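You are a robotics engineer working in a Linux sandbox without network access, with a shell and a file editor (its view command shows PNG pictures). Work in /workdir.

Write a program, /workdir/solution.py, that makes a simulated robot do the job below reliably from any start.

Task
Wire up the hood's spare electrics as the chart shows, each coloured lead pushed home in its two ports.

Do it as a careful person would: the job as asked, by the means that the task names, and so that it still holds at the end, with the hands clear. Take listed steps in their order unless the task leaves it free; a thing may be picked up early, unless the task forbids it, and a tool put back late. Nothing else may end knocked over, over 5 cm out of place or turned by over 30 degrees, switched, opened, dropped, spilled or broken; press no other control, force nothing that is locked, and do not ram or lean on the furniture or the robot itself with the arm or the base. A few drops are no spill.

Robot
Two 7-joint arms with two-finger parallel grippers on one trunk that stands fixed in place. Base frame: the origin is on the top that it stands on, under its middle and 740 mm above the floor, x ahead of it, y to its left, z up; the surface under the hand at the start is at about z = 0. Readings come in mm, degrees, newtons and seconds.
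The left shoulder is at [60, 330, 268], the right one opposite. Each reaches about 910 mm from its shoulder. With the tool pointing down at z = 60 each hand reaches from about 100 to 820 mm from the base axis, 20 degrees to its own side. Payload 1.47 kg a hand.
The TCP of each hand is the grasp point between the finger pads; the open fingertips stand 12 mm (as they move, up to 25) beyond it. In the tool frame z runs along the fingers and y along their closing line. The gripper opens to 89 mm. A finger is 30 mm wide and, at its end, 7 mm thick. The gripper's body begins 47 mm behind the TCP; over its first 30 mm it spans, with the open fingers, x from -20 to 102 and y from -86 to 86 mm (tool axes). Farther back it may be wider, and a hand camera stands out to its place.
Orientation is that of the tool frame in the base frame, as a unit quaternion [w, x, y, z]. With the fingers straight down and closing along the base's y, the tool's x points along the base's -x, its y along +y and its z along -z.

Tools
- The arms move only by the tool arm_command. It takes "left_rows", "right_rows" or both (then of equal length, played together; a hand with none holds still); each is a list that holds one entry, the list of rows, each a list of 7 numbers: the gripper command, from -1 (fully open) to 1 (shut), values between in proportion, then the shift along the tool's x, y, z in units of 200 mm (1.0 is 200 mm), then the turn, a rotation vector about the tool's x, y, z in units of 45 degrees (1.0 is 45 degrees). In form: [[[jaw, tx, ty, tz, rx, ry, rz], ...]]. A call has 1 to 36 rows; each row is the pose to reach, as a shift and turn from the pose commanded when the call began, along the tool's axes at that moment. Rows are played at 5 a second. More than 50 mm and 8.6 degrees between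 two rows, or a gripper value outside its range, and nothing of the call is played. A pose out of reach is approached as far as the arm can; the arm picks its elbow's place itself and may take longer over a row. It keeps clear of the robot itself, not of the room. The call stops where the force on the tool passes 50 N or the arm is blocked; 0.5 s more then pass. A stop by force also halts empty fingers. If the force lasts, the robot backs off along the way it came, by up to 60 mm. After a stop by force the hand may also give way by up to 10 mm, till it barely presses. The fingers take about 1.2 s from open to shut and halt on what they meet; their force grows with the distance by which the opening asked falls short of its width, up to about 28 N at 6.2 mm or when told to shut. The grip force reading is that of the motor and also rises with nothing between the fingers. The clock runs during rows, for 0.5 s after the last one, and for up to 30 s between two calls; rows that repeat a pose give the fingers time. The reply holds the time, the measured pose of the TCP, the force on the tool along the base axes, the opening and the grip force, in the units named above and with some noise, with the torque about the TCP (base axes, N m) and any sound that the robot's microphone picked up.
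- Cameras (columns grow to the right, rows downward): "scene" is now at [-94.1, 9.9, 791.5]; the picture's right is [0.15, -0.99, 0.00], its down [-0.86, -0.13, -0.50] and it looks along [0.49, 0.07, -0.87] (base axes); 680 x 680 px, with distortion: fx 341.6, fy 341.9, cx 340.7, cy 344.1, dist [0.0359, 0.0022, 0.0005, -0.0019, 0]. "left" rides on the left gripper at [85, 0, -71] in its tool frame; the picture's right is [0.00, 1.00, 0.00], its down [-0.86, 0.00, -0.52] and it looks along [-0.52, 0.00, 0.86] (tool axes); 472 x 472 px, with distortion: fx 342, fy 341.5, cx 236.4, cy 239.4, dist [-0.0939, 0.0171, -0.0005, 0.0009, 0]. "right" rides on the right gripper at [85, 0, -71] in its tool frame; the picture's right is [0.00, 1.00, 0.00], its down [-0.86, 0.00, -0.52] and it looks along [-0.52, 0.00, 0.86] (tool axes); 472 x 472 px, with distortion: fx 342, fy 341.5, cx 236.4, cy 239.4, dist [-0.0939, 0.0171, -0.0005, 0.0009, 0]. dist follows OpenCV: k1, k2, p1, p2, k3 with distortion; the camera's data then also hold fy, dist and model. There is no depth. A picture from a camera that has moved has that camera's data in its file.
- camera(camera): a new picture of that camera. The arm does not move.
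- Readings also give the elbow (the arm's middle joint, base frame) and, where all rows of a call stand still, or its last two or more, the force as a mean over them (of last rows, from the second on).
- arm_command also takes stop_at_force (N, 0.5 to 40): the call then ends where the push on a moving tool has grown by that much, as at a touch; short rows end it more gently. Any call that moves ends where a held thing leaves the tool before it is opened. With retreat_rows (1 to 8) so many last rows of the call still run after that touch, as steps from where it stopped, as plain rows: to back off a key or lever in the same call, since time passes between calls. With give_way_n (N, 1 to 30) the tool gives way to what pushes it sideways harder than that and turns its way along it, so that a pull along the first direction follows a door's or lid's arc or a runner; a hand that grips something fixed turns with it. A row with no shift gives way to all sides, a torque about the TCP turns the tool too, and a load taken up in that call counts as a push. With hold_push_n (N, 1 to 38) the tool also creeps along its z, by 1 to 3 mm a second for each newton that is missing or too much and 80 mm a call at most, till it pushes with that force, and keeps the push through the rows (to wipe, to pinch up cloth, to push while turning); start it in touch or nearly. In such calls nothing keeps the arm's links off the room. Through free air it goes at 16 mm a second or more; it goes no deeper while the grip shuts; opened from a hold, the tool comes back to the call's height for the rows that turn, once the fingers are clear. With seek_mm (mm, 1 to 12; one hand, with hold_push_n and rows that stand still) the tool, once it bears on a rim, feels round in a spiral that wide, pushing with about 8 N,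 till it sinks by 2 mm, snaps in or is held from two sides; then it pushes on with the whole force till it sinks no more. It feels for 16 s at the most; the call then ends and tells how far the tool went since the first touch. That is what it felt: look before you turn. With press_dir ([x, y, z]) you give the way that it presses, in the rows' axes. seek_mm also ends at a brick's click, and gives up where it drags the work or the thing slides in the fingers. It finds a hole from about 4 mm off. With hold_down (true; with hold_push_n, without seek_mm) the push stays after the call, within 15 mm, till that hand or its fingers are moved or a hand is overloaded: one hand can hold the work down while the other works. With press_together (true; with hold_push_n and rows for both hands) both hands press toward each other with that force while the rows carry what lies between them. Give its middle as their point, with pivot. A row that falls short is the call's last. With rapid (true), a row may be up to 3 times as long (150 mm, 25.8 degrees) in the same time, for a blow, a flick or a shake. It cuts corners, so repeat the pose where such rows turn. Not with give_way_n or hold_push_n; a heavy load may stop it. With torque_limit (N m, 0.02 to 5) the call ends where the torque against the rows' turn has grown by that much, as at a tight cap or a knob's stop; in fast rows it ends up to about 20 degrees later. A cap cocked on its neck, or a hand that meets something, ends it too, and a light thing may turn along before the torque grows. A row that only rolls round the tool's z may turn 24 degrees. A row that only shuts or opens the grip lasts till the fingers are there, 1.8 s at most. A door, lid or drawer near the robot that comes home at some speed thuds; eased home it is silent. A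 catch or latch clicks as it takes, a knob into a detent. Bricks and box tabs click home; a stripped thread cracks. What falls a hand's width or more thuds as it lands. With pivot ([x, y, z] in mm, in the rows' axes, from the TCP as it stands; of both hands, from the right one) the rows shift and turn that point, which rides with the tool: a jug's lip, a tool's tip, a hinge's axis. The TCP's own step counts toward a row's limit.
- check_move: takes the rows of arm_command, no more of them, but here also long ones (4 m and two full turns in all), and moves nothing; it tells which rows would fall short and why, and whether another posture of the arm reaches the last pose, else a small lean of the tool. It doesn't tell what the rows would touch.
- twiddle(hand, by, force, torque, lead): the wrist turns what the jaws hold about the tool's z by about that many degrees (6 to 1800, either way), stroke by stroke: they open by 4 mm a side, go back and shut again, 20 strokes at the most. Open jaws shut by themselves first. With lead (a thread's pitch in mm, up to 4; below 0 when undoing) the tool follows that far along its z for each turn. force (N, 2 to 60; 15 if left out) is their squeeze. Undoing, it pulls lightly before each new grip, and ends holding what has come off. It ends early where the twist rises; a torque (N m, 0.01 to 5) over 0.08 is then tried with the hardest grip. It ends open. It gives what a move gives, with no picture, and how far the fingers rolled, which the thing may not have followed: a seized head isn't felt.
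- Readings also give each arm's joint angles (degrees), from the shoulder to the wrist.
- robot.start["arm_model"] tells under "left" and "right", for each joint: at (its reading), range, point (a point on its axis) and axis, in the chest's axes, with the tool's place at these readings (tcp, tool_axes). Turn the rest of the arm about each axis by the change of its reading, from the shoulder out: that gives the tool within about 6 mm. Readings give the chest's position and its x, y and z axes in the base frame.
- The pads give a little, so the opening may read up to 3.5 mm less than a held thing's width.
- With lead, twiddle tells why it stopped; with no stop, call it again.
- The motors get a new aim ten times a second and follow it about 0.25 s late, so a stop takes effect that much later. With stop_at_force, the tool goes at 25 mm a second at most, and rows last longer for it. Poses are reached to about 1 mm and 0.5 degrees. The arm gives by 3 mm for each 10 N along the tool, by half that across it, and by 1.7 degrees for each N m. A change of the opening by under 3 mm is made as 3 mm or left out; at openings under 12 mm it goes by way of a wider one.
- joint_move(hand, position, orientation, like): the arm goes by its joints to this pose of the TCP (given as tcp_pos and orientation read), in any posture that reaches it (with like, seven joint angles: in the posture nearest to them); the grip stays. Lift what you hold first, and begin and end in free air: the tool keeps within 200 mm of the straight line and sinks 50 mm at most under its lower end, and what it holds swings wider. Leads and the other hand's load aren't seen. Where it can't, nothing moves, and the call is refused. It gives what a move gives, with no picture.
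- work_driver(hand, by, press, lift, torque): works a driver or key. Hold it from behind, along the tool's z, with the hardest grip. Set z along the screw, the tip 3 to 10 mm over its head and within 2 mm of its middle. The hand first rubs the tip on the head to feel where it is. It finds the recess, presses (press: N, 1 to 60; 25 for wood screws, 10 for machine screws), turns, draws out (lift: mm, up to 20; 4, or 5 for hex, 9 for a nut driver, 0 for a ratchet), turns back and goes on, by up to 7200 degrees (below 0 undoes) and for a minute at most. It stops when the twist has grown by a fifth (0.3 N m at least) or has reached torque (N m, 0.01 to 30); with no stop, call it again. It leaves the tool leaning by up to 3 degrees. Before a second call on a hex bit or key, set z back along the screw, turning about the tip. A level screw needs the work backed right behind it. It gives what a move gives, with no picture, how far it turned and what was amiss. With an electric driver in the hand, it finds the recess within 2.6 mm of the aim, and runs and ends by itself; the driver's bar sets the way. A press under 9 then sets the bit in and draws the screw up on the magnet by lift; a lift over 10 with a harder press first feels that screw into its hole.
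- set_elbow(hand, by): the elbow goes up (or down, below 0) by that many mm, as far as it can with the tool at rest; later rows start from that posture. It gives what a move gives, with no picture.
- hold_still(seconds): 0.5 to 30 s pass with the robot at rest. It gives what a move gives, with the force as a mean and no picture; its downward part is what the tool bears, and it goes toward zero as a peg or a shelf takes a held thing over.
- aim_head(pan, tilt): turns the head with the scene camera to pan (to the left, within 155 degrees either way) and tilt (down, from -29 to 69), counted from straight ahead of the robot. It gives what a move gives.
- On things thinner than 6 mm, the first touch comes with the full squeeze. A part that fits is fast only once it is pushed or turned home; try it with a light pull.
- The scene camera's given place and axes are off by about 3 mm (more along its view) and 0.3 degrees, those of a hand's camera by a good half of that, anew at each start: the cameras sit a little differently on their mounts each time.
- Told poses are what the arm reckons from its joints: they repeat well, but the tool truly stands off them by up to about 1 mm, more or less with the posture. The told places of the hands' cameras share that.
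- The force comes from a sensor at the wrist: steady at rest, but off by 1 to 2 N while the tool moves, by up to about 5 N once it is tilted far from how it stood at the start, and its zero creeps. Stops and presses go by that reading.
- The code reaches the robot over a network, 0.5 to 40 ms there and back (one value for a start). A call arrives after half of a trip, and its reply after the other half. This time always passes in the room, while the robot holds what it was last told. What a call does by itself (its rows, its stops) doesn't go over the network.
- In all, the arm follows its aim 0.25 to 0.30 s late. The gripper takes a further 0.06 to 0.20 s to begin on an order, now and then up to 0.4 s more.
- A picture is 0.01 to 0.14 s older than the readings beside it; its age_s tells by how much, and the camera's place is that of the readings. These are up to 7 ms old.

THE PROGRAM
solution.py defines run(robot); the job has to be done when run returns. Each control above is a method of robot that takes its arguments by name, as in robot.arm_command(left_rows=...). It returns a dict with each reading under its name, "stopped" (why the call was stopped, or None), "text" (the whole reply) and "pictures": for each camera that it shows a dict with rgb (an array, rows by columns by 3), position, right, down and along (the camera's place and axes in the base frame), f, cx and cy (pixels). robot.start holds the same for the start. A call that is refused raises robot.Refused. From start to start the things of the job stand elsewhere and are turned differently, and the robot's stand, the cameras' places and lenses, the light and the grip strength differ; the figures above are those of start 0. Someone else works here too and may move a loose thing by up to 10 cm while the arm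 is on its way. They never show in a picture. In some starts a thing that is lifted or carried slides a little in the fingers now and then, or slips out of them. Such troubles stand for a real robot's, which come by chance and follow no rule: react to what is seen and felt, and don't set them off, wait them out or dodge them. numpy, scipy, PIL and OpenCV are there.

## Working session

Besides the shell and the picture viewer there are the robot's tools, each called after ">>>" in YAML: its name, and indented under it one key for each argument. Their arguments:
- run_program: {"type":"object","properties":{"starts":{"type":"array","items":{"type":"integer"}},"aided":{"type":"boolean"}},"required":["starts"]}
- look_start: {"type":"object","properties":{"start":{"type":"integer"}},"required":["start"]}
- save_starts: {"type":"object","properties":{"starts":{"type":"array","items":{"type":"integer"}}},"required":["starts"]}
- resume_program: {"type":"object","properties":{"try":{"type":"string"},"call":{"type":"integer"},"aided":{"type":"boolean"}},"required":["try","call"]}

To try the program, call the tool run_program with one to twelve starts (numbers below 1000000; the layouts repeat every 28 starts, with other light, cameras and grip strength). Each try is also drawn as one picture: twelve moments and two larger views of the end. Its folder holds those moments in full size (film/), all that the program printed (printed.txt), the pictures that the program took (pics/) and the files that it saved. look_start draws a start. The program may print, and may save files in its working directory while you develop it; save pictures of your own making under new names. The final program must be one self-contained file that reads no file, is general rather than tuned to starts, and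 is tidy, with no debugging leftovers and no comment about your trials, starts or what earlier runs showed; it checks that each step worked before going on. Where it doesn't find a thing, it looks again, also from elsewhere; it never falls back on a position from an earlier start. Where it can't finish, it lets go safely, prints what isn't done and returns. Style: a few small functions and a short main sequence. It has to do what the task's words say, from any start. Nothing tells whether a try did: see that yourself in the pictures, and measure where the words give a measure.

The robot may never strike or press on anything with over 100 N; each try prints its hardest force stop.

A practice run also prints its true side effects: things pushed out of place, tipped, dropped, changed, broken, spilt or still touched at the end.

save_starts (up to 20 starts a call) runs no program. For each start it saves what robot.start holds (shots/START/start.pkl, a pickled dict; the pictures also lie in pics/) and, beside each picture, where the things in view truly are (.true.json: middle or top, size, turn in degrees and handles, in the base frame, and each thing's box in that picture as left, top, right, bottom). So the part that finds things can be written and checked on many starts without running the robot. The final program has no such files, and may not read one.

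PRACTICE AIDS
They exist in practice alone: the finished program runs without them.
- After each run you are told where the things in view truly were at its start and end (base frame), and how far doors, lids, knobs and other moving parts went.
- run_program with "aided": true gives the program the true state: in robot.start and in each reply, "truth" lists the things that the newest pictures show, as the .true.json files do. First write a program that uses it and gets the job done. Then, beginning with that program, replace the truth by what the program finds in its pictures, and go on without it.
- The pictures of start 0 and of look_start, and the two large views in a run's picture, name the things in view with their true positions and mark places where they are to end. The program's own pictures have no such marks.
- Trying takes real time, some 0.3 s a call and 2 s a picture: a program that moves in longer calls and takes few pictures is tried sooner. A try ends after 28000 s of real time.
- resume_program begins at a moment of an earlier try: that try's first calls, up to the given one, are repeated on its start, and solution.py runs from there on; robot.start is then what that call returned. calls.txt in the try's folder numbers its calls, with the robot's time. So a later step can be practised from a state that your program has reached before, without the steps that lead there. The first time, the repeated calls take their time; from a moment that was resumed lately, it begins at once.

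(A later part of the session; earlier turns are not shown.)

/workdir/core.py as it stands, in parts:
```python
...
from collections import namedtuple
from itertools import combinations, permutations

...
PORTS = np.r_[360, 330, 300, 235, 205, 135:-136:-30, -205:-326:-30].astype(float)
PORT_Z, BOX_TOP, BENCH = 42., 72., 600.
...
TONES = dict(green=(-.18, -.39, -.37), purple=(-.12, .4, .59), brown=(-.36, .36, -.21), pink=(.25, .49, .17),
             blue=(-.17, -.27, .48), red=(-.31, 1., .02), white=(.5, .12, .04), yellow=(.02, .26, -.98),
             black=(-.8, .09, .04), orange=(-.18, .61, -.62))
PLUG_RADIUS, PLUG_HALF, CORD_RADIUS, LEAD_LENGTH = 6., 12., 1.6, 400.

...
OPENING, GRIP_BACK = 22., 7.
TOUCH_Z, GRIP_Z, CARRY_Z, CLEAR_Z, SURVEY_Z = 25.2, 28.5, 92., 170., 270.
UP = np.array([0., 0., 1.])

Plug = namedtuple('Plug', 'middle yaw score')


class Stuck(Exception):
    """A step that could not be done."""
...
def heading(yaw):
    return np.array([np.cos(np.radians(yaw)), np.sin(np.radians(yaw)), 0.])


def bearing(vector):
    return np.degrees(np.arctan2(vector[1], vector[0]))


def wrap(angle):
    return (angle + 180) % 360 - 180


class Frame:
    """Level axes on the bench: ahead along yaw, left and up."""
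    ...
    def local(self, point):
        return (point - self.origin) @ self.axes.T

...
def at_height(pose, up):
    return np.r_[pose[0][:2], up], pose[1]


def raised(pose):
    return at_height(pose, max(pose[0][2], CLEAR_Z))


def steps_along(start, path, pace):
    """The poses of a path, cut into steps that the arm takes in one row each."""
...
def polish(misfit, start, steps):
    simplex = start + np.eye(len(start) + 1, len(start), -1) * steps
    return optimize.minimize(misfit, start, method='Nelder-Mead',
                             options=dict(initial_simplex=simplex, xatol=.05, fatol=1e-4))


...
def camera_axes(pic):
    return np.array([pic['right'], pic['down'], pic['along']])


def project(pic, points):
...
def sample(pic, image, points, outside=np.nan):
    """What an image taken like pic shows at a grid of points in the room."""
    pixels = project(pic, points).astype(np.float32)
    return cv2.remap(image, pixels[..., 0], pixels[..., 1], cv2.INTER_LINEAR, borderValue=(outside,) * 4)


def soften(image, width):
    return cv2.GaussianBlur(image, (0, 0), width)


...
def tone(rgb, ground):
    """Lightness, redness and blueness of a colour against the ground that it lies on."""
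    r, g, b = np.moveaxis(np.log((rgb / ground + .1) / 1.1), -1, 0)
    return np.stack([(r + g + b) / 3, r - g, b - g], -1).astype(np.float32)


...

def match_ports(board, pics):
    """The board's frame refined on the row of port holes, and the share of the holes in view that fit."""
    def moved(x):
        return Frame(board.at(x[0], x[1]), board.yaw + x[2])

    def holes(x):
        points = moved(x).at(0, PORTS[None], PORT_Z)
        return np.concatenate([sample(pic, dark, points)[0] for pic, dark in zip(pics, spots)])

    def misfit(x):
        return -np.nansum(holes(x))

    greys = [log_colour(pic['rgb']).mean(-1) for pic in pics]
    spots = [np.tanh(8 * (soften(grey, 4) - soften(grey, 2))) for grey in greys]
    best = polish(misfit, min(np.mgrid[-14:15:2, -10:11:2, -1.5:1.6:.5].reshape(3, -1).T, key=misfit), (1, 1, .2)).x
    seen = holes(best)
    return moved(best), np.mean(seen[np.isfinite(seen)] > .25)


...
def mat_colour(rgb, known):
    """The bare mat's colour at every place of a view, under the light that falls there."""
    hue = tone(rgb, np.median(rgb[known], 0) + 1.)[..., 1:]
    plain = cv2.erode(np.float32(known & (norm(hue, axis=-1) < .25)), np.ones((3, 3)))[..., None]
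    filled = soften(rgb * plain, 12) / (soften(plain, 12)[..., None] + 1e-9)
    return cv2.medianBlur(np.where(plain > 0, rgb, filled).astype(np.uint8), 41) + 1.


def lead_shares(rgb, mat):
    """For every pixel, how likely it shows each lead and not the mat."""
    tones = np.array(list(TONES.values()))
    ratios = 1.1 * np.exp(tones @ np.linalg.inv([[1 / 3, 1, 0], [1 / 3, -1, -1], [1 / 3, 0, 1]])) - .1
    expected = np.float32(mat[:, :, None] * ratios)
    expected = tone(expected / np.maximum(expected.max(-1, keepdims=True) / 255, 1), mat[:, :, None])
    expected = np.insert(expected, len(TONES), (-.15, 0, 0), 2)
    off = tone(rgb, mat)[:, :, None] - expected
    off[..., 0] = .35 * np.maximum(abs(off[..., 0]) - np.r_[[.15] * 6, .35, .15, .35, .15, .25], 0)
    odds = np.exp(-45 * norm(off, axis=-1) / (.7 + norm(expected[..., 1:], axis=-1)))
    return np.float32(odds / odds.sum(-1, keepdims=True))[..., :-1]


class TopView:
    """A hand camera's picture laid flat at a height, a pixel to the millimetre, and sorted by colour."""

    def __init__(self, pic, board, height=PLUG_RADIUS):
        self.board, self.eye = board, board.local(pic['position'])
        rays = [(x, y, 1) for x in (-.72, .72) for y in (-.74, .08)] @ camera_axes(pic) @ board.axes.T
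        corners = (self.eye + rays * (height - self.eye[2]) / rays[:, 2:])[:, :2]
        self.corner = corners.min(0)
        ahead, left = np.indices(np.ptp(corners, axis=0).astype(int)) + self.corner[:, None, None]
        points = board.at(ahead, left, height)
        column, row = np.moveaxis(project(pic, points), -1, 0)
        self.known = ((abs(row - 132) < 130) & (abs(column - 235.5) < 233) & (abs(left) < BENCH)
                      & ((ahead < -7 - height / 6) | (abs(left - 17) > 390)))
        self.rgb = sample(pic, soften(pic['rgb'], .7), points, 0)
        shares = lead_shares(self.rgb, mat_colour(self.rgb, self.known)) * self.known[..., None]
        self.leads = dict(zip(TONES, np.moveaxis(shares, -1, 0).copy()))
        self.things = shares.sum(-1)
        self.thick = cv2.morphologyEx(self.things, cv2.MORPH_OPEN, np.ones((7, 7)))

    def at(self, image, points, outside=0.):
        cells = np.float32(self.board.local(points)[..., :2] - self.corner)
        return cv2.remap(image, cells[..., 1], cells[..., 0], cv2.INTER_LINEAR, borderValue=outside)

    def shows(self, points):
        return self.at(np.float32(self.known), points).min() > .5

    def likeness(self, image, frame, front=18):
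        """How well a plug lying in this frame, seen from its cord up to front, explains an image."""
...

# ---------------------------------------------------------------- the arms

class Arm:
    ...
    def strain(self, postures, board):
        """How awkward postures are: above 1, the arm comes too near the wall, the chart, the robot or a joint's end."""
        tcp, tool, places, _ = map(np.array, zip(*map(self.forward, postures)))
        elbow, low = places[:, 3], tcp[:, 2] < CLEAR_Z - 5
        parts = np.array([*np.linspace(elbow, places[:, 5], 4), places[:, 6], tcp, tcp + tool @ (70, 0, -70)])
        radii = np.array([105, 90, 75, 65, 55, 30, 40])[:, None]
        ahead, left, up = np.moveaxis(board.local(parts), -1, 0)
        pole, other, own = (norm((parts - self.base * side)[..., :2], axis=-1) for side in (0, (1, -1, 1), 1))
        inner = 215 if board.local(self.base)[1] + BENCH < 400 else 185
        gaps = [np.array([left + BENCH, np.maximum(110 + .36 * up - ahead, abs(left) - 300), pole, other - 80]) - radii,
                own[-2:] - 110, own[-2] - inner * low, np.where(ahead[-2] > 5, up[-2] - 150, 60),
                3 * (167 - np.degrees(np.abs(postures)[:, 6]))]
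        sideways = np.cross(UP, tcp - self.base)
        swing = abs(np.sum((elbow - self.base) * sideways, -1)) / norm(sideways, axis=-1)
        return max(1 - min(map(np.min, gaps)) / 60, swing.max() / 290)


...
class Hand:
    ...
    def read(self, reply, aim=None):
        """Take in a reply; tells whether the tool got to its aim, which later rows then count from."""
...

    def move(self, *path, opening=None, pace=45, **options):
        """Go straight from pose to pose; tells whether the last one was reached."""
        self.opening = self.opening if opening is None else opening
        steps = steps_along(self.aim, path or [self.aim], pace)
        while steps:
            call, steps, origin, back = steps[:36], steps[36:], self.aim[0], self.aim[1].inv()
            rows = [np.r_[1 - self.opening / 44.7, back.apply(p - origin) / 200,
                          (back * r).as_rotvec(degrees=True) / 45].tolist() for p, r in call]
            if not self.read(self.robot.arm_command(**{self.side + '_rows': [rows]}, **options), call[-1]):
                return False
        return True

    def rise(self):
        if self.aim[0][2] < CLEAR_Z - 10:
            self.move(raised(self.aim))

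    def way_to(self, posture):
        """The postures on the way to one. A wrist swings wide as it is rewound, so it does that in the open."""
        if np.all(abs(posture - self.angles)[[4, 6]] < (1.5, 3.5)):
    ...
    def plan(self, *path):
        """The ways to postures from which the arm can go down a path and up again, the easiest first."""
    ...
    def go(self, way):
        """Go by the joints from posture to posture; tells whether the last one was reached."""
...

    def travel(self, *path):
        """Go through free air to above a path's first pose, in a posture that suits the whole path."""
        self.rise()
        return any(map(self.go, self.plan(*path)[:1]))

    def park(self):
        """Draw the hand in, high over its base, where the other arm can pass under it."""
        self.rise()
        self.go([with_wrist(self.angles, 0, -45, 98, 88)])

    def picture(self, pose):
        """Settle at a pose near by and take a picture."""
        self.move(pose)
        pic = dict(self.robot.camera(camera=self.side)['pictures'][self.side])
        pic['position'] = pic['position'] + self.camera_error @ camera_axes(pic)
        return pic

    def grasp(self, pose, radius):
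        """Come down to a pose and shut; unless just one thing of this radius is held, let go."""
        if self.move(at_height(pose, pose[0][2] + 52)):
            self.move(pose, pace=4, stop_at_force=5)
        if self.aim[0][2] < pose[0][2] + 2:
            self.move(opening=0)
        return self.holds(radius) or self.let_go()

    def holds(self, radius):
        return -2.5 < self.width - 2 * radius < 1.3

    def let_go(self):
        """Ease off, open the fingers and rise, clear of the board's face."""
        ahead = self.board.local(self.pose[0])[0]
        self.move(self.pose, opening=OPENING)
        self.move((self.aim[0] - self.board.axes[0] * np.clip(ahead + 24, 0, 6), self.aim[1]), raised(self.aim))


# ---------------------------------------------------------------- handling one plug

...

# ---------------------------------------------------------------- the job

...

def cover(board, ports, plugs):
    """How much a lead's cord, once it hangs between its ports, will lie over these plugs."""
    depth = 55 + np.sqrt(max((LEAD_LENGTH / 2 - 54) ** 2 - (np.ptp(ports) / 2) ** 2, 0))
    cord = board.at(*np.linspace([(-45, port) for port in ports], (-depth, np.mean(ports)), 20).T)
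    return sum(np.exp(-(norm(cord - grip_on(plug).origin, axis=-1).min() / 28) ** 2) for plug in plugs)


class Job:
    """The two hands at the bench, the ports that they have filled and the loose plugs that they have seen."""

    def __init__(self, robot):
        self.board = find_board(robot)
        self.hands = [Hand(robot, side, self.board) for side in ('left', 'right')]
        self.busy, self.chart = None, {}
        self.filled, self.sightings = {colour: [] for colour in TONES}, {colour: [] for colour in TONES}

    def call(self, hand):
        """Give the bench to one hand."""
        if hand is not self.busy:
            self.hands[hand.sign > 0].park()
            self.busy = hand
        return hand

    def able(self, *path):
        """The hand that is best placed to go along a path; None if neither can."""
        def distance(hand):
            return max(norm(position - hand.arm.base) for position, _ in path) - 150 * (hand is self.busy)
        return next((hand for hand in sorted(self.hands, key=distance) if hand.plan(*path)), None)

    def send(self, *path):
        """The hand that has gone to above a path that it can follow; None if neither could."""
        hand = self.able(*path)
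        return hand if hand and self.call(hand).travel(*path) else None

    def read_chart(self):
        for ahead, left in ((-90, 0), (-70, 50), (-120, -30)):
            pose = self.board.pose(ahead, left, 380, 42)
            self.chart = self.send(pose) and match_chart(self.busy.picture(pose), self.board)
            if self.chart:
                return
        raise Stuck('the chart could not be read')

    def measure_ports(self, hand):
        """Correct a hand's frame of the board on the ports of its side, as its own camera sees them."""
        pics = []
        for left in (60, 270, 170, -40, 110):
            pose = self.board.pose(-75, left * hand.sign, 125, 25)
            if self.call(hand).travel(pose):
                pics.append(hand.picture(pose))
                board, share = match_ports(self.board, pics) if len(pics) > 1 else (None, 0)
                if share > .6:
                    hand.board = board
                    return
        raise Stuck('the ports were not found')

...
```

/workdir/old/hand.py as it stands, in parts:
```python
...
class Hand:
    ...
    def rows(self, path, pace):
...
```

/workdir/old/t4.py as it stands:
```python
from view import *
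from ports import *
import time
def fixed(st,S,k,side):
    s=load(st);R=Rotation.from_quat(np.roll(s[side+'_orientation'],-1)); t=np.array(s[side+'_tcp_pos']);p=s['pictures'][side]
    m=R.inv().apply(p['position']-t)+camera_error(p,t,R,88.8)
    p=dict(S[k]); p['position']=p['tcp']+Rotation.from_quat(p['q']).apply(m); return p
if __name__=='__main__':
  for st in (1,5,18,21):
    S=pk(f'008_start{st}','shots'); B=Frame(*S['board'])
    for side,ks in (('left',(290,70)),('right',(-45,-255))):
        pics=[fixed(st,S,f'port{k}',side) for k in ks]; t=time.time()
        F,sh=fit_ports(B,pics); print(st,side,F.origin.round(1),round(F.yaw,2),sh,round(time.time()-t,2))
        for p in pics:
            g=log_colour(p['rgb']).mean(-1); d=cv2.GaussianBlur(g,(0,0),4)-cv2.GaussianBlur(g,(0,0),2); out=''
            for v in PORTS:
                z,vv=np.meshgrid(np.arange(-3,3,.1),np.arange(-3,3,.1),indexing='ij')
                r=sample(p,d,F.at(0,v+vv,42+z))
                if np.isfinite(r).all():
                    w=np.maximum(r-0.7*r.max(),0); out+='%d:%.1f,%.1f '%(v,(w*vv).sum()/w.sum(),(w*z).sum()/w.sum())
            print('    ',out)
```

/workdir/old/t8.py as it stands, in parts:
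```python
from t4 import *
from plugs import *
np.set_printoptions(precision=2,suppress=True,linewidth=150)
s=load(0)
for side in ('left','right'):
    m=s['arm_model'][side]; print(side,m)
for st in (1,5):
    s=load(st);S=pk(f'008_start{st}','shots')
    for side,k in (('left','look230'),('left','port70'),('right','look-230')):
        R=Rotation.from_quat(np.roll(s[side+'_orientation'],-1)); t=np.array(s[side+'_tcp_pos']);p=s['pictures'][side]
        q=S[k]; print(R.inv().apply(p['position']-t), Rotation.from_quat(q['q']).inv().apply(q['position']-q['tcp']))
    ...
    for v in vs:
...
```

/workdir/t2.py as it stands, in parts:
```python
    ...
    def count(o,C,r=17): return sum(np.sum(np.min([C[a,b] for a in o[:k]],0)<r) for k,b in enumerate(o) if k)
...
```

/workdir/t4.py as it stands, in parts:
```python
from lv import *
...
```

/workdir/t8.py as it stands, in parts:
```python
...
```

View /workdir/v/a.png

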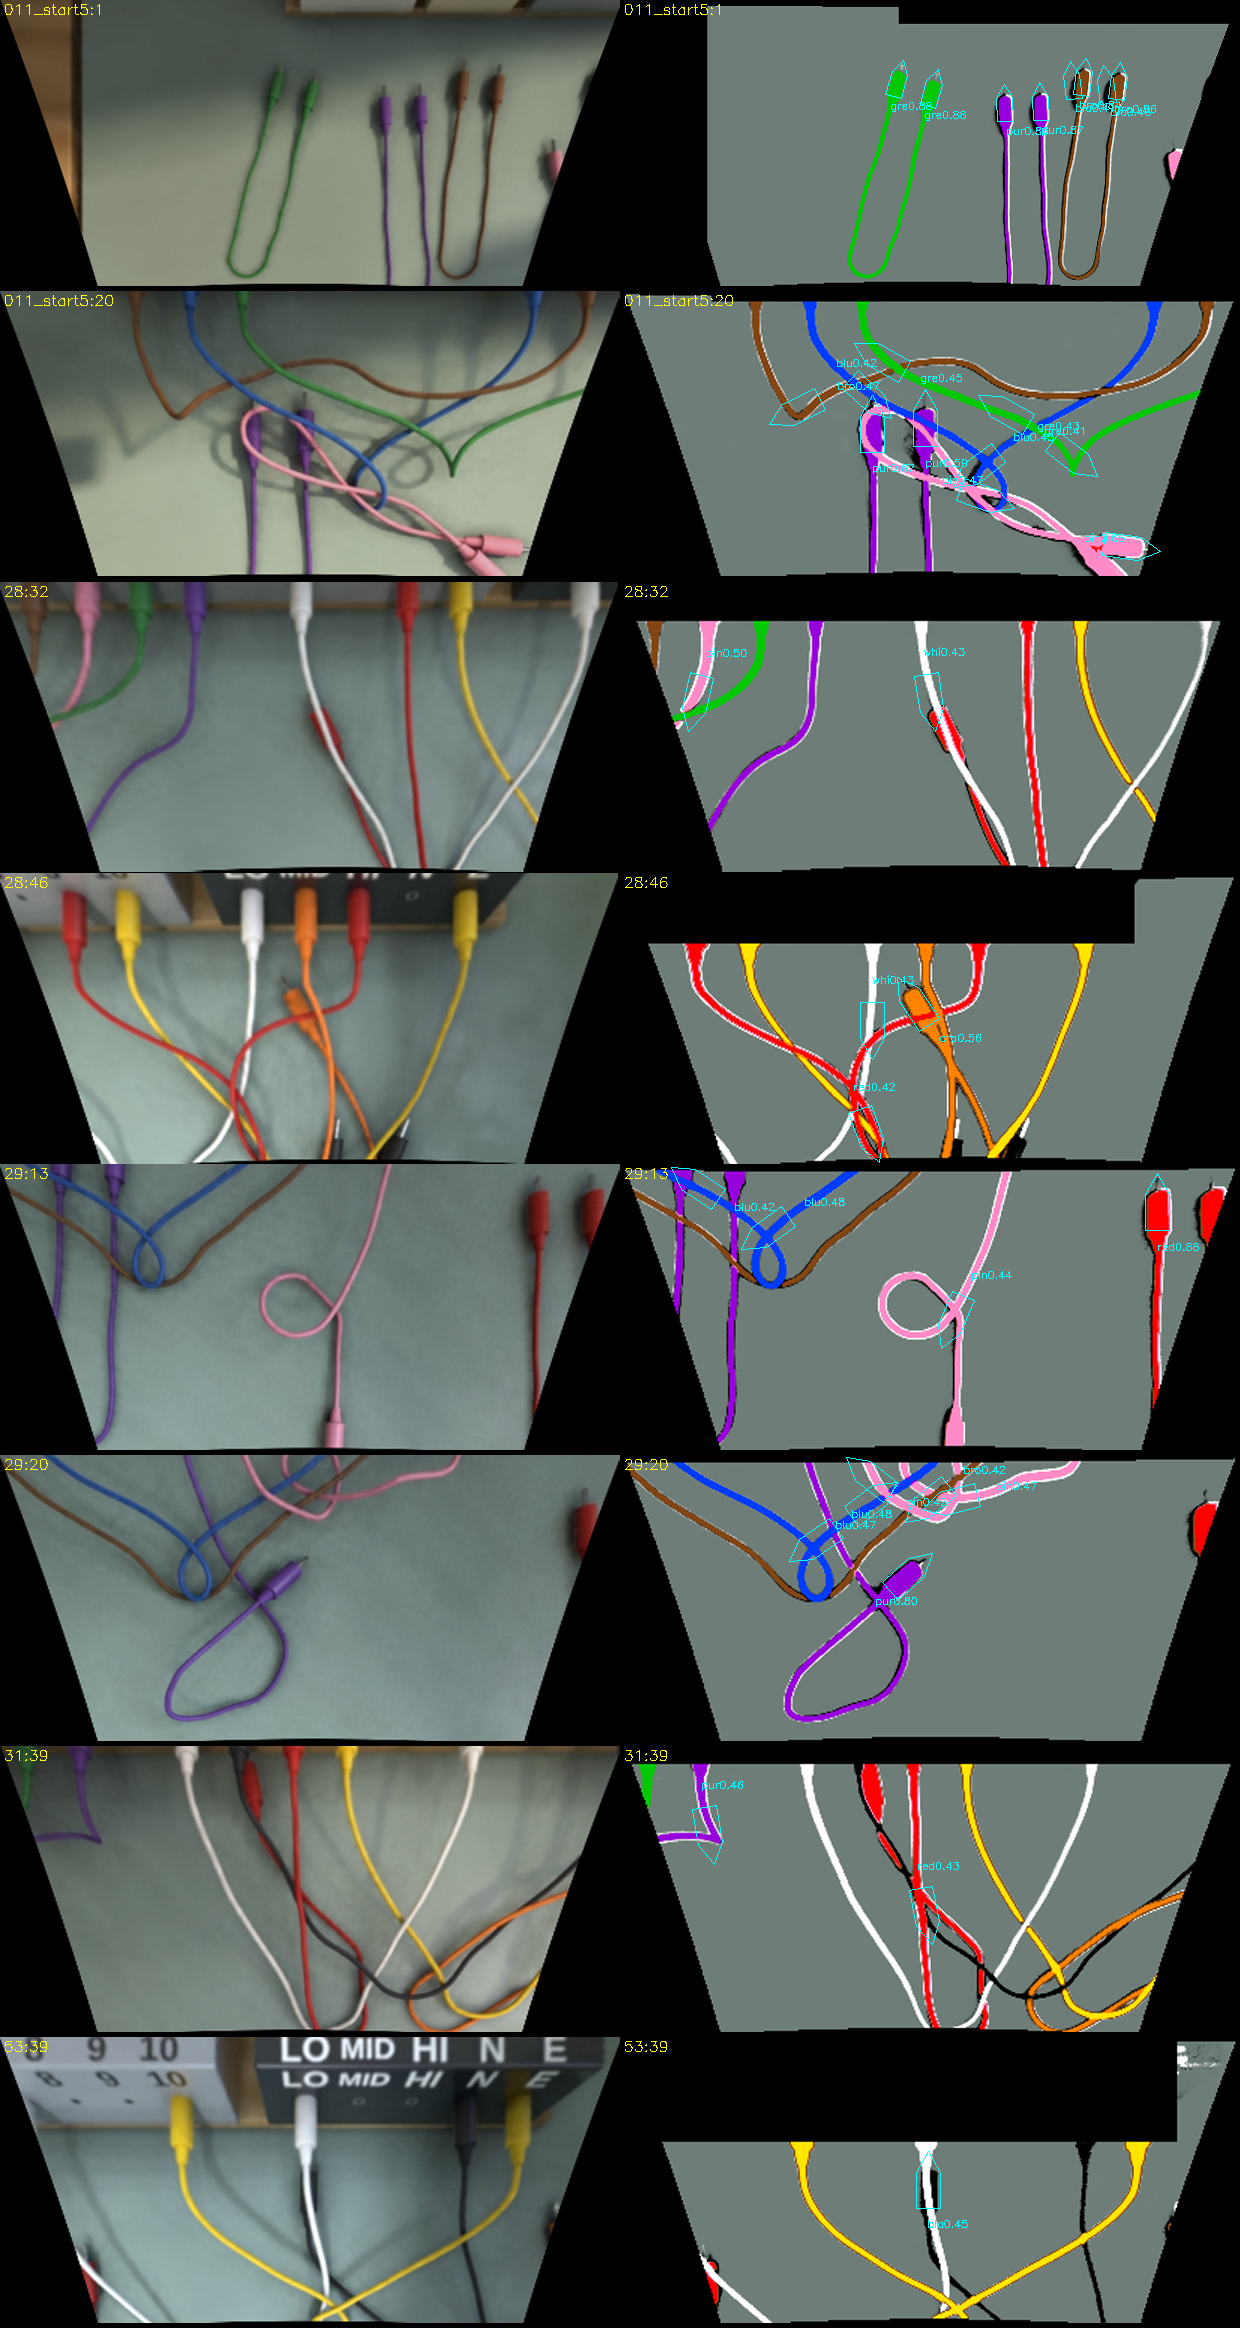

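```bash
cd /workdir && python - <<'E'
s=open('core.py').read()
def between(a,b,new):
    global s
    i=s.index(a); j=s.index(b,i) if b else len(s)
    s=s[:i]+new+s[j:]
def rep(a,b):
    global s
    assert s.count(a)==1,(a,s.count(a)); s=s.replace(a,b)
rep("from itertools import combinations, permutations","from itertools import combinations, permutations, product, takewhile")
rep("PLUG_RADIUS, PLUG_HALF, CORD","NEUTRAL = 'white', 'black'\nPLUG_RADIUS, PLUG_HALF, CORD")
rep("TOUCH_Z, GRIP_Z, CARRY_Z, CLEAR_Z, SURVEY_Z = 25.2, 28.5, 92., 170., 270.","TOUCH_Z, GRIP_Z, CARRY_Z, CLEAR_Z, LOOK_Z, SURVEY_Z = 25.2, 28.5, 92., 170., 180., 270.")
rep("Plug = namedtuple('Plug', 'middle yaw score')\n","""# A loose plug as it was seen, and a way to take hold of it: where and on what the fingers shut, how far that is
# behind the plug's middle, and how far they slide along the mat to get there.
Plug = namedtuple('Plug', 'middle yaw score')
Hold = namedtuple('Hold', 'grip radius behind run_up')
""")
rep('''def match_ports(board, pics):
    """The board's frame refined on the row of port holes, and the share of the holes in view that fit."""
    def moved(x):
        return Frame(board.at(x[0], x[1]), board.yaw + x[2])
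''','''def match_ports(board, pics, turn):
    """The board's frame, turned by no more than turn, that fits the row of port holes, and the share that fit."""
    def moved(x):
        return Frame(board.at(x[0], x[1]), board.yaw + np.clip(x[2], -turn, turn))
''')
between("def lead_shares(","# ---------------------------------------------------------------- the arms",'''def lead_shares(rgb, mat):
    """For every pixel, how likely it shows each lead and not the mat, a shadow or another lead's fringe."""
    tones = np.array(list(TONES.values()))
    ratios = 1.1 * np.exp(tones @ np.linalg.inv([[1 / 3, 1, 0], [1 / 3, -1, -1], [1 / 3, 0, 1]])) - .1
    expected = np.float32(mat[:, :, None] * ratios)
    expected = tone(expected / np.maximum(expected.max(-1, keepdims=True) / 255, 1), mat[:, :, None])
    expected = np.insert(expected, len(TONES), (-.15, 0, 0), 2)
    shading = [.35 if name in NEUTRAL else .15 for name in TONES] + [.25]
    off = tone(rgb, mat)[:, :, None] - expected
    off[..., 0] = .35 * np.maximum(abs(off[..., 0]) - shading, 0)
    odds = np.exp(-45 * norm(off, axis=-1) / (.7 + norm(expected[..., 1:], axis=-1)))
    shares = np.float32(odds / odds.sum(-1, keepdims=True))[..., :-1]
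    around = soften(shares, 2)
    return shares * (around == around.max(-1, keepdims=True))


class TopView:
    """A hand camera's picture laid flat at a height, a pixel to the millimetre, and sorted by colour."""

    def __init__(self, pic, board, height=PLUG_RADIUS):
        self.board, self.eye, self.height = board, board.local(pic['position']), height
        rays = [(x, y, 1) for x in (-.72, .72) for y in (-.74, .08)] @ camera_axes(pic) @ board.axes.T
        corners = (self.eye + rays * (height - self.eye[2]) / rays[:, 2:])[:, :2]
        self.corner = corners.min(0)
        ahead, left = np.indices(np.ptp(corners, axis=0).astype(int)) + self.corner[:, None, None]
        points = board.at(ahead, left, height)
        column, row = np.moveaxis(project(pic, points), -1, 0)
        self.known = ((abs(row - 132) < 130) & (abs(column - 235.5) < 233) & (abs(left) < BENCH)
                      & ((ahead < -8 - height / 14) | (abs(left - 17) > 390)))
        self.rgb = sample(pic, soften(pic['rgb'], .7), points, 0)
        shares = lead_shares(self.rgb, mat_colour(self.rgb, self.known)) * self.known[..., None]
        self.leads, self.things = dict(zip(TONES, np.moveaxis(shares, -1, 0).copy())), shares.sum(-1)

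    def cells(self, points):
        """The rows and columns at which points on or above the view's plane appear."""
        rays = self.board.local(points) - self.eye
        return self.eye[:2] + rays[..., :2] * np.maximum((self.height - self.eye[2]) / rays[..., 2:], 1) - self.corner

    def at(self, image, points, outside=0.):
        cells = np.float32(self.cells(points))
        return cv2.remap(image, cells[..., 1], cells[..., 0], cv2.INTER_LINEAR, borderValue=outside)

    def shows(self, points):
        return self.at(np.float32(self.known), points).min() > .5

    def lead(self, colour):
        """The shares of one colour, filled in where other cords pass over it."""
        bridged = cv2.morphologyEx(self.leads[colour], cv2.MORPH_CLOSE, np.ones((9, 9)))
        return soften(np.minimum(bridged, self.leads[colour] + cv2.dilate(self.things - self.leads[colour], None)), .8)

    def likeness(self, image, frame, front=18):
        """How well a plug lying in this frame, seen from its cord up to front, explains an image."""
        along, across = np.mgrid[-34.:front, -10:11.]
        beyond = abs(across) - np.interp(along, [-24, -23, -13, -12, 12, 13], [1.6, 2.6, 4.3, 6, 6, -9])
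        seen = self.at(image, frame.at(along, across))
        return seen[beyond <= 0].mean() - seen[beyond > 1].mean()

    def plugs(self, colour, filled=()):
        """The plugs of a colour that are wholly in view and not in the filled ports, the clearest first."""
        def misfit(x):
            return -self.likeness(image, Frame(x, x[2]))

        image, found = self.lead(colour), []
        for port in filled:
            self.draw(image, self.board.at([0, -28], port, PORT_Z), 17, 0)
        blobs = cv2.blur(image, (9, 9)) - cv2.blur(image, (31, 31))
        for _ in range(6):
            _, strength, _, cell = cv2.minMaxLoc(blobs)
            if strength < .3:
                break
            spot = self.board.at(*(self.corner + cell[::-1]))
            guesses = (np.r_[(spot + shift * heading(yaw))[:2], yaw]
                       for yaw in range(0, 360, 10) for shift in range(-12, 13, 4))
            fit = polish(misfit, min(guesses, key=misfit), (2, 2, 5))
            plug = Plug(np.r_[fit.x[:2], 0], wrap(fit.x[2]), -fit.fun)
            cv2.circle(blobs, cell, 12, 0, -1)
            found += [plug] * int(plug.score > DOUBTFUL)
        found.sort(key=lambda plug: -plug.score)
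        return [plug for k, plug in enumerate(found) if self.shows(Frame(*plug[:2]).at(*np.mgrid[-30:16:15, -3:4:6]))
                and not any(np.all(abs(Frame(*other[:2]).local(plug.middle)[:2]) < (30, 9)) for other in found[:k])]

    def cord(self, colour, plug):
        """Frames along a plug's cord, 5 mm apart and facing the plug, as far as it can be followed."""
        image, turns = self.lead(colour), np.arange(-20, 21, 4.)
        frames = [Frame(plug.middle - 24 * heading(plug.yaw), plug.yaw)]
        while len(frames) < 26:
            fan = np.array([Frame(frames[-1].origin, frames[-1].yaw + turn).at(np.arange(-3, -22, -2.))
                            for turn in turns])
            support = self.at(image, fan).mean(1) - .004 * abs(turns)
            if support.max() < .12:
                break
            yaw = frames[-1].yaw + turns[support.argmax()]
            frames.append(Frame(frames[-1].origin - 5 * heading(yaw), yaw))
        return frames

    def draw(self, image, line, width, value):
        cv2.polylines(image, [np.int32(self.cells(np.array(line))[:, ::-1].round())], False, value, width)

    def obstacles(self, colour, plug, cord, wired):
        """Besides a plug and its cord: the cords that hang from filled ports, the other plugs, and everything."""
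        body, away, over = Frame(*plug[:2]).at([17, -12]), np.ones_like(self.things), np.zeros_like(self.things)
        for line, width in ((body, 18), ([body[1], *(frame.origin for frame in cord)], 9)):
            self.draw(away, line, width, 0)
            self.draw(over, line, width // 3, 1)
        rest = {name: share * np.maximum(away, over * (name != colour)) for name, share in self.leads.items()}
        things = sum(rest.values())
        hanging = sum((rest[name] for name in wired), things * over)
        return hanging, cv2.morphologyEx(things, cv2.MORPH_OPEN, np.ones((8, 8))), things

    def crowding(self, hold, hanging, plugs, things):
        """The area of things in the fingers' way. On a plug they pass over the cords that lie on the mat."""
        along, across = np.mgrid[-17:20., -14 - hold.radius:15 + hold.radius]
        landing = [self.at(hanging, hold.grip.at(along - hold.run_up, across, up)) for up in (0, 24, PORT_Z)]
        along, across = np.mgrid[-17 - hold.run_up:20., -14 - hold.radius:15 + hold.radius]
        sliding = self.at(plugs if hold.radius == PLUG_RADIUS else things, hold.grip.at(along, across), .05)
        return np.max(landing, 0).sum() * (.5 if hold.run_up > 20 else 1) + sliding.sum()

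    def gap(self, colour, port):
        """How far a plug of this colour stands out of a port; None if it is not in it."""
        image = self.lead(colour)
        score, gap = max((self.likeness(image, Frame(self.board.at(-PLUG_HALF - gap, port + side), self.board.yaw), -2), gap)
                         for gap in np.arange(-4, 14, .25) for side in range(-3, 4))
        return gap if score > .35 else None


''')
rep("NEUTRAL = 'white', 'black'\n","NEUTRAL, SURE, DOUBTFUL = ('white', 'black'), .6, .42\n")
between("        elbow, low = places","        sideways =",'''        elbow = places[:, 3]
        parts = np.array([*np.linspace(elbow, places[:, 5], 4), places[:, 6], tcp, tcp + tool @ (70, 0, -70)])
        radii = np.array([105, 90, 75, 65, 55, 30, 40])[:, None]
        ahead, left, up = np.moveaxis(board.local(parts), -1, 0)
        pole, other, own = (norm((parts - self.base * side)[..., :2], axis=-1) for side in (0, (1, -1, 1), 1))
        gaps = [np.array([left + BENCH, np.maximum(110 + .36 * up - ahead, abs(left) - 300), pole - 25, other - 80]) - radii,
                own[-2:] - 112, np.where(ahead[-2] > 5, up[-2] - 150, 60),
                ((171, 167) - np.degrees(np.abs(postures)[:, [3, 6]])) * (6, 3)]
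''')
between("    def move(self, *path","    def rise(self)",'''    def rows(self, poses):
        origin, back = self.aim[0], self.aim[1].inv()
        return {self.side + '_rows': [[np.r_[1 - self.opening / 44.7, back.apply(p - origin) / 200,
                                             (back * r).as_rotvec(degrees=True) / 45].tolist() for p, r in poses]]}

    def move(self, *path, opening=None, pace=45, **options):
        """Go straight from pose to pose; tells whether the last one was reached."""
        self.opening = self.opening if opening is None else opening
        steps = steps_along(self.aim, path or [self.aim], pace)
        calls = [steps[k:k + 36] for k in range(0, len(steps), 36)]
        return all(self.read(self.robot.arm_command(**self.rows(call), **options), call[-1]) for call in calls)

    def feel(self, *path, force=10, pace=10):
        """Go from pose to pose until something resists; tells whether the last one was reached."""
        return self.move(*path, pace=pace, stop_at_force=force)

''')
between("    def travel(self, *path)","    def park(self)",'''    def travel(self, *path):
        """Go through free air to above a path's first pose, in a posture that suits the whole path."""
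        self.rise()
        return any(self.go(way) and 'fall short' not in self.robot.check_move(**self.rows(path))['text']
                   for rank in range(3) for way in self.plan(*path)[rank:rank + 1])

''')
between("    def grasp(self, pose","    def holds(self",'''    def grasp(self, landing, pose, radius):
        """Come down, slide up to a pose and shut; unless just one thing of this radius is held, let go."""
        if (self.move(at_height(landing, landing[0][2] + 52), opening=2 * radius + 10)
                and self.feel(landing, force=5, pace=4) and norm(pose[0] - landing[0]) > 1):
            self.feel(pose, force=8, pace=4)
        if np.all(abs(self.aim[0] - pose[0]) < (5, 5, 2)):
            self.move(opening=0)
        return self.holds(radius) or self.let_go()

''')
between("# ---------------------------------------------------------------- handling one plug","# ---------------------------------------------------------------- the job",'''    def set_down(self, *path):
        """Carry what is held along a path, as far as it goes easily, and lay it on the mat."""
        if self.width > 1 and path:
            self.feel(*path)
        if self.width > 1:
            self.feel(at_height(self.aim, GRIP_Z + 1), force=6, pace=4)
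        self.let_go()


# ---------------------------------------------------------------- handling one plug

def body_hold(plug, run_up=0):
    return Hold(Frame(plug.middle - GRIP_BACK * heading(plug.yaw), plug.yaw), PLUG_RADIUS, GRIP_BACK, run_up)


def way_in(hold):
    """Down behind whatever hangs over a plug, and along the mat to the grip, which pushes those cords aside."""
    up = TOUCH_Z + .55 * hold.radius
    return hold.grip.pose(-hold.run_up, 0, up + min(hold.run_up / 20, 1.5)), hold.grip.pose(0, 0, up)


def way_out(hold):
    """Back the same way, on until the plug's tip is clear of those cords, and up."""
    back = 12 + .4 * hold.behind
    return (hold.grip.pose(-hold.run_up - 2, 0, GRIP_Z + 4), hold.grip.pose(-hold.run_up - back, 0, GRIP_Z + back),
            hold.grip.pose(-hold.run_up - back, 0, max(CARRY_Z, hold.behind + 60)))


def port_pose(board, port, gap, grip_z=GRIP_Z):
    """The tool, holding a plug taken at this height with its shoulder a gap short of a port."""
    return board.pose(-gap - PLUG_HALF - GRIP_BACK, port, PORT_Z + grip_z - PLUG_RADIUS)


def way_to_port(board, port, grip_z=GRIP_Z):
    return board.pose(-55, port, CARRY_Z), port_pose(board, port, 26, grip_z), port_pose(board, port, 20, grip_z)


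def way_to_place(hold, place):
    """Over a place and down backward, so that a plug that hangs by its cord comes to lie there."""
    return (place.pose(-.3 * hold.behind, 0, max(CARRY_Z, hold.behind + 60)),
            place.pose(-hold.behind, 0, GRIP_Z + 4 + .1 * hold.behind))


def route(hold, onward):
    return *way_in(hold), *way_out(hold), *onward


def press(hand):
    """Push the held plug straight on, firmly."""
    hand.feel((hand.pose[0] + 16 * hand.board.axes[0], hand.aim[1]), force=26, pace=2)


def push_home(hand, port, grip_z, reach):
    """Push the held plug into a port, feeling this far for the hole if need be; tells whether it snapped in."""
    hand.feel(port_pose(hand.board, port, 4, grip_z), force=6, pace=2)
    for _ in range(2):
        if hand.holds(PLUG_RADIUS) and hand.board.local(hand.pose[0])[0] > -28:
            press(hand)
        if hand.holds(PLUG_RADIUS) and 'snap' not in hand.text:
            hand.move(hand.pose)
            hand.move(hold_push_n=26, seek_mm=reach, press_dir=[-1, 0, 0])
        if 'snap' in hand.text:
            return True
    return False


def insert(hand, hold, port, reach):
    """Take a plug to a port and push it home; failing that, lay it down again. Tells whether it snapped in."""
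    if not hand.grasp(*way_in(hold), hold.radius):
        return False
    grip_z, retreat = hand.pose[0][2], []
    if hand.feel(*way_out(hold)):
        approach = way_to_port(hand.board, port, grip_z)
        retreat = [way_out(hold)[-1]]
        if hand.feel(*approach) and hand.holds(PLUG_RADIUS):
            if push_home(hand, port, grip_z, reach):
                hand.let_go()
                return True
            hand.move(approach[1], pace=8)
        retreat.insert(0, at_height(hand.aim, CARRY_Z))
    hand.set_down(*retreat)
    return False


''')
s=s.replace("raised(self.aim))\n\n\n    def set_down","raised(self.aim))\n\n    def set_down")
between("def cover(","class Job",'''def cover(board, ports, plugs):
    """How badly a lead's cord, once it hangs between its ports, will lie over these plugs."""
    depth = 55 + np.sqrt(max((LEAD_LENGTH / 2 - 54) ** 2 - (np.ptp(ports) / 2) ** 2, 0))
    cord = board.at(*np.linspace([(-45, port) for port in ports], (-depth, np.mean(ports)), 20).T)
    return sum(np.exp(-(norm(cord - plug.middle, axis=-1).min() / 28) ** 2)
               * np.interp(board.local(plug.middle)[0], (-110, -60), (1, 3)) for plug in plugs)


def times(tried, point):
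    """How often the fingers have been at a point in vain."""
    return sum(norm((point - other)[:2]) < 12 for other in tried)


''')
between("    def able(self","    def read_chart",'''    def able(self, *path):
        """The hands that can go along a path, the better placed one first."""
        def distance(hand):
            return max(norm(position - hand.arm.base) for position, _ in path) - 150 * (hand is self.busy)
        return (hand for hand in sorted(self.hands, key=distance) if hand.plan(*path))

    def send(self, *path):
        """The hand that has gone to above a path that it can follow; None if neither could."""
        return next((hand for hand in self.able(*path) if self.call(hand).travel(*path)), None)

''')
between("    def measure_ports",None,'''    def measure_ports(self, hand, turn):
        """Correct a hand's frame of the board on the ports of its side, as its own camera sees them."""
        pics = []
        for left in (60, 270 if turn else 130, 170, -40, 110):
            pose = self.board.pose(-75, left * hand.sign, 125, 25)
            if self.call(hand).travel(pose):
                pics.append(hand.picture(pose))
                board, share = match_ports(self.board, pics, turn) if len(pics) > 1 else (None, 0)
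                if share > .6:
                    hand.board = board
                    return board
        raise Stuck('the ports were not found')

    def view_of(self, place, up, height=PLUG_RADIUS):
        """The view from straight above a place, or from as near to that as a hand gets; None if none does."""
        ahead, left, _ = self.board.local(place)
        for inward, turn in product((0, 70, 140), (0, 50, -50, 100, -100)):
            eye = Frame(self.board.at(min(ahead, -25), left - inward * np.sign(left)), self.board.yaw + turn)
            pose = eye.pose(62, 0, up, -16)
            if self.send(pose):
                return TopView(self.busy.picture(pose), self.busy.board, height)

    def look(self, place, up):
        """Look down on a place, and note the loose plugs there."""
        view = self.view_of(place, up)
        for colour in self.undone() if view else ():
            now = view.plugs(colour, self.filled[colour])
            earlier = [p for p in self.sightings[colour] if all(norm(p.middle - q.middle) > 15 for q in now)
                       and not view.shows(Frame(*p[:2]).at(*np.mgrid[-30:31:30, -30:31:30]))]
            self.sightings[colour] = now + earlier
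        return view

    def loose(self, colour, need=SURE):
        return [plug for plug in self.sightings[colour] if plug.score > need]

    def order(self, colours):
        """The order of work in which the finished cords come to lie over the fewest loose plugs."""
        covers = {(a, b): cover(self.board, self.chart[a], self.loose(b)) for a, b in permutations(colours, 2)}
        return min(permutations(colours), key=lambda order: sum(map(covers.get, combinations(order, 2))))

    def choose(self, colour, plugs, tried):
        """The best of some plugs and a port for it: near by, and not across the lead's other loose plug."""
        def effort(choice):
            plug, port = choice
            left, *mates = [self.board.local(p.middle)[1] for p in [plug] + self.loose(colour)]
            across = len(ports) > 1 and any((port - mate) * np.sign(left - mate) < 30 for mate in mates if mate != left)
            return abs(port - left) + 300 * across - 500 * plug.score + 60 * times(tried, plug.middle)

        ports = [port for port in self.chart[colour] if port not in self.filled[colour]]
        return min(product(plugs, ports), key=effort)

    def confirm(self, colour, need, tried):
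        """A close view of the best plug seen so far, from the side if it is hidden, with the plug and its port."""
        for _ in range(3):
            if self.loose(colour, need):
                plug, _ = self.choose(colour, self.loose(colour, need), tried)
                self.sightings[colour] = [p for p in self.sightings[colour] if p is not plug]
                for aside in (0, 100, -100):
                    view = self.look(plug.middle - 30 * heading(plug.yaw) + aside * self.board.axes[1], LOOK_Z)
                    seen = [p for p in view.plugs(colour, self.filled[colour]) if p.score > need] if view else []
                    near = [p for p in seen if norm(p.middle - plug.middle) < 60]
                    if near:
                        return view, *self.choose(colour, near, tried)
                    if seen:
                        break

    def find(self, colour, tried):
        """As confirm, with a search of the bench if no plug turns up where one was last seen."""
        side = np.sign(np.mean(self.chart[colour]))
        sweep = [(-110, 200), (-110, 30), (-110, 370), (-270, 200), (-270, -30), (-270, 430), (-110, -200)]
        for need, spot in product((SURE, DOUBTFUL), [None] + sweep):
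            if spot:
                self.look(self.board.at(spot[0], side * (spot[1] + 80 * (need < SURE))), SURVEY_Z)
            found = self.confirm(colour, need, tried)
            if found:
                return found
        raise Stuck(f'no loose {colour} plug was found')

    def blocked(self, grip):
        """Whether the units, the plugs in them or the wall leave no room for the hand at a grip."""
        ahead, left, _ = self.board.local(grip.at(*np.mgrid[-18:19:9, -22:23:11].reshape(2, -1))).T
        body = self.board.local(grip.at(*np.array([(18, 18, -30, -30, -105, -105), (45, -45, 60, -60, 45, -45)])))
        return (any(np.any((ahead > -42) & (abs(left - port) < 8)) for ports in self.filled.values() for port in ports)
                or np.any((body[:, 0] > -6) & (abs(body[:, 1] - 17) < 440)) or np.any(body[:, 1] < -BENCH))

    def holds(self, view, colour, plug, tried):
        """The ways to take hold of a plug, by its body or else by its cord, the most promising first."""
        def cost(hold):
            repeats = times(tried, hold.grip.at(hold.behind)) + 2 * times(tried, hold.grip.at(-hold.run_up))
            return (view.crowding(hold, *obstacles) + .25 * (hold.behind + hold.run_up)
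                    + 90 * (hold.radius < PLUG_RADIUS) + 40 * repeats)

        cord = view.cord(colour, plug)
        obstacles = view.obstacles(colour, plug, cord, [name for name in TONES if self.filled[name]])
        holds = [body_hold(plug, run_up) for run_up in (0, *range(24, 121, 12))]
        holds += [Hold(grip, CORD_RADIUS, 24 + 5 * k, 0) for k, grip in enumerate(cord)][4::2]
        return sorted((hold for hold in holds if not self.blocked(hold.grip)
                       and not self.blocked(Frame(hold.grip.at(-hold.run_up), hold.grip.yaw))), key=cost)

    def clear_places(self, view, plug, port):
        """Places near a plug where it would lie free and could be taken to its port, the best first."""
        def cost(place):
            return (1500 * view.at(clutter, place.at(np.arange(-60, 31, 10.)[None]), .2).mean()
                    + .15 * norm(place.origin - plug.middle) + .15 * abs(wrap(place.yaw - plug.yaw)))

        left = self.board.local(plug.middle)[1]
        view = self.look(self.board.at(-165, left), SURVEY_Z) or view
        clutter = cv2.blur(view.things + np.float32(~view.known) / 5, (45, 45))
        places = [Frame(self.board.at(ahead, left + aside), self.board.yaw + turn)
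                  for ahead, aside, turn in product(range(-225, -99, 25), range(-150, 151, 30), (-45, 0, 45))]
        places = sorted((place for place in places if norm(place.origin - plug.middle) > 60), key=cost)
        return [place for place in places[:40] if any(self.able(*route(
            body_hold(Plug(place.origin, place.yaw, 1)), way_to_port(self.board, port))))]

    def pull_free(self, colour, holds, places):
        """Lift a plug out from among the others and lay it down in a clear place; gives the hold that was tried."""
        for hold, place in product([hold for hold in holds if any(self.able(*route(hold, ())))][:5], places):
            path = route(hold, way_to_place(hold, place))
            taut = any(norm(position - self.board.at(-12, port, PORT_Z)) > LEAD_LENGTH - 40 - hold.behind
                       for position, _ in path[4:] for port in self.filled[colour])
            hand = not taut and self.send(*path)
            if hand:
                if hand.grasp(*path[:2], hold.radius):
                    hand.set_down(*path[2:])
                    self.note_laid(colour, hold)
                return hold

    def note_laid(self, colour, hold):
        """Expect a plug where the hand has just let go of it."""
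        position, facing = self.busy.aim
        yaw = bearing(facing.apply((-1, 0, 0)))
        self.sightings[colour].append(Plug(Frame(position, yaw).at(hold.behind), yaw, 1))

    def plug_in(self, colour):
        """Push one loose plug of this colour home in one of its empty ports."""
        tried = []
        for attempt in range(10):
            view, plug, port = self.find(colour, tried)
            holds = self.holds(view, colour, plug, tried)
            hold = next((hold for hold in takewhile(lambda hold: hold.radius == PLUG_RADIUS, holds)
                         if self.send(*route(hold, way_to_port(self.board, port)))), None)
            if not hold:
                hold = self.pull_free(colour, holds, self.clear_places(view, plug, port))
            elif insert(self.busy, hold, port, min(5 + 2 * attempt, 10)):
                self.filled[colour].append(port)
                self.sightings[colour] = [p for p in self.sightings[colour] if norm(p.middle - plug.middle) > 9]
                return
            else:
                self.note_laid(colour, hold)
            tried += [plug.middle, hold.grip.at(-hold.run_up)] if hold else [plug.middle] * 3
        raise Stuck(f'a {colour} plug would not go in')

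    def wire(self):
        """Fill the empty ports, first on the left and then on the right."""
        for side in (1, -1):
            colours = [colour for colour in self.undone() if np.mean(self.chart[colour]) * side > 0]
            for left in (110, 340) if colours else ():
                self.look(self.board.at(-120, side * left), SURVEY_Z)
            for colour in self.order(colours):
                try:
                    while len(self.filled[colour]) < 2:
                        self.plug_in(colour)
                except Stuck as trouble:
                    print(trouble)

    def press_again(self, port, gap):
        """Take hold of a plug that stands a gap out of its port and push it home; tells whether there was one."""
        hand = self.send(port_pose(self.board, port, gap + 3), port_pose(self.board, port, 3))
        pose = hand and port_pose(hand.board, port, gap + 3, GRIP_Z - 2)
        if hand and hand.grasp(pose, pose, PLUG_RADIUS):
            hand.feel(port_pose(hand.board, port, -10, GRIP_Z - 2), force=26, pace=2)
            hand.let_go()
            return True
        return False

    def check(self):
        """Look at the ports: push home each plug that stands out more than its neighbours, and note those gone."""
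        colours = {port: colour for colour, ports in self.chart.items() for port in ports}
        for group in np.split(PORTS[::-1], 4):
            view = self.view_of(self.board.at(-25, group.mean()), LOOK_Z, PORT_Z)
            gaps = {port: view.gap(colours[port], port) for port in group if view}
            usual = np.median([gap for gap in gaps.values() if gap is not None] or [0])
            for port, gap in gaps.items():
                filled, seen = self.filled[colours[port]], gap is not None
                if (port in filled or seen) and not (port in filled and seen and gap < min(usual + 1.2, 3)):
                    filled[:] = [other for other in filled if other != port]
                    filled += [port] * self.press_again(port, max(gap - usual, 0) if seen else 0)

    def undone(self):
        return [colour for colour, ports in self.filled.items() if len(ports) < 2]


def run(robot):
    job = None
    try:
        job = Job(robot)
        job.read_chart()
        job.board = job.measure_ports(job.hands[0], turn=2)
        job.measure_ports(job.hands[1], turn=0)
        for _ in range(3):
            job.wire()
            job.check()
            if not job.undone():
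                break
    except (Stuck, robot.Refused) as trouble:
        print(f'Stopped: {trouble}')
    if job and job.busy:
        job.busy.move(opening=OPENING)
        job.busy.park()
    undone = job.undone() if job else list(TONES)
    print('Not wired: ' + ', '.join(undone) if undone else 'All leads are wired and checked.')
''')
open('core.py','w').write(s)
E
python -c "import core" && python t8.py | sed 's/np.float64//g'
```

```text
brown 16 [0.7  0.77 0.85 0.86 0.86] med 0.86
blue 15 [0.81 0.84 0.88 0.88 0.88] med 0.88
pink 20 [0.47 0.49 0.83 0.84 0.85] med 0.88
purple 19 [0.75 0.76 0.79 0.79 0.86] med 0.87
green 13 [0.86 0.86 0.89 0.89 0.89] med 0.90
yellow 12 [0.82 0.83 0.84 0.84 0.84] med 0.85
white 15 [0.69 0.74 0.81 0.84 0.85] med 0.86
red 26 [0.44 0.45 0.59 0.62 0.67] med 0.83
orange 15 [0.65 0.66 0.78 0.81 0.83] med 0.84
black 20 [0.64 0.69 0.75 0.76 0.78] med 0.81
low [('29:012', 'pink', (0.49)), ('29:013', 'pink', (0.47)), ('31:039', 'red', (0.45)), ('31:050', 'red', (0.44)), ('46:028', 'red', (0.59))]
168 [((0.89), 'purple', '46:030'), ((0.89), 'purple', '46:016'), ((0.71), 'red', '28:073'), ((0.66), 'red', '28:046'), ((0.65), 'white', '46:035'), ((0.6), 'brown', '53:056'), ((0.59), 'brown', '53:048'), ((0.58), 'brown', '53:048'), ((0.58), 'brown', '34:038'), ((0.57), 'brown', '34:037'), ((0.57), 'brown', '34:035'), ((0.55), 'white', '29:043'), ((0.54), 'brown', '28:073'), ((0.53), 'purple', '34:021')]
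```

```bash
cd /workdir && python lv.py both 28:73 46:35 53:56 011_start5:1
```

```text
(no output)
```

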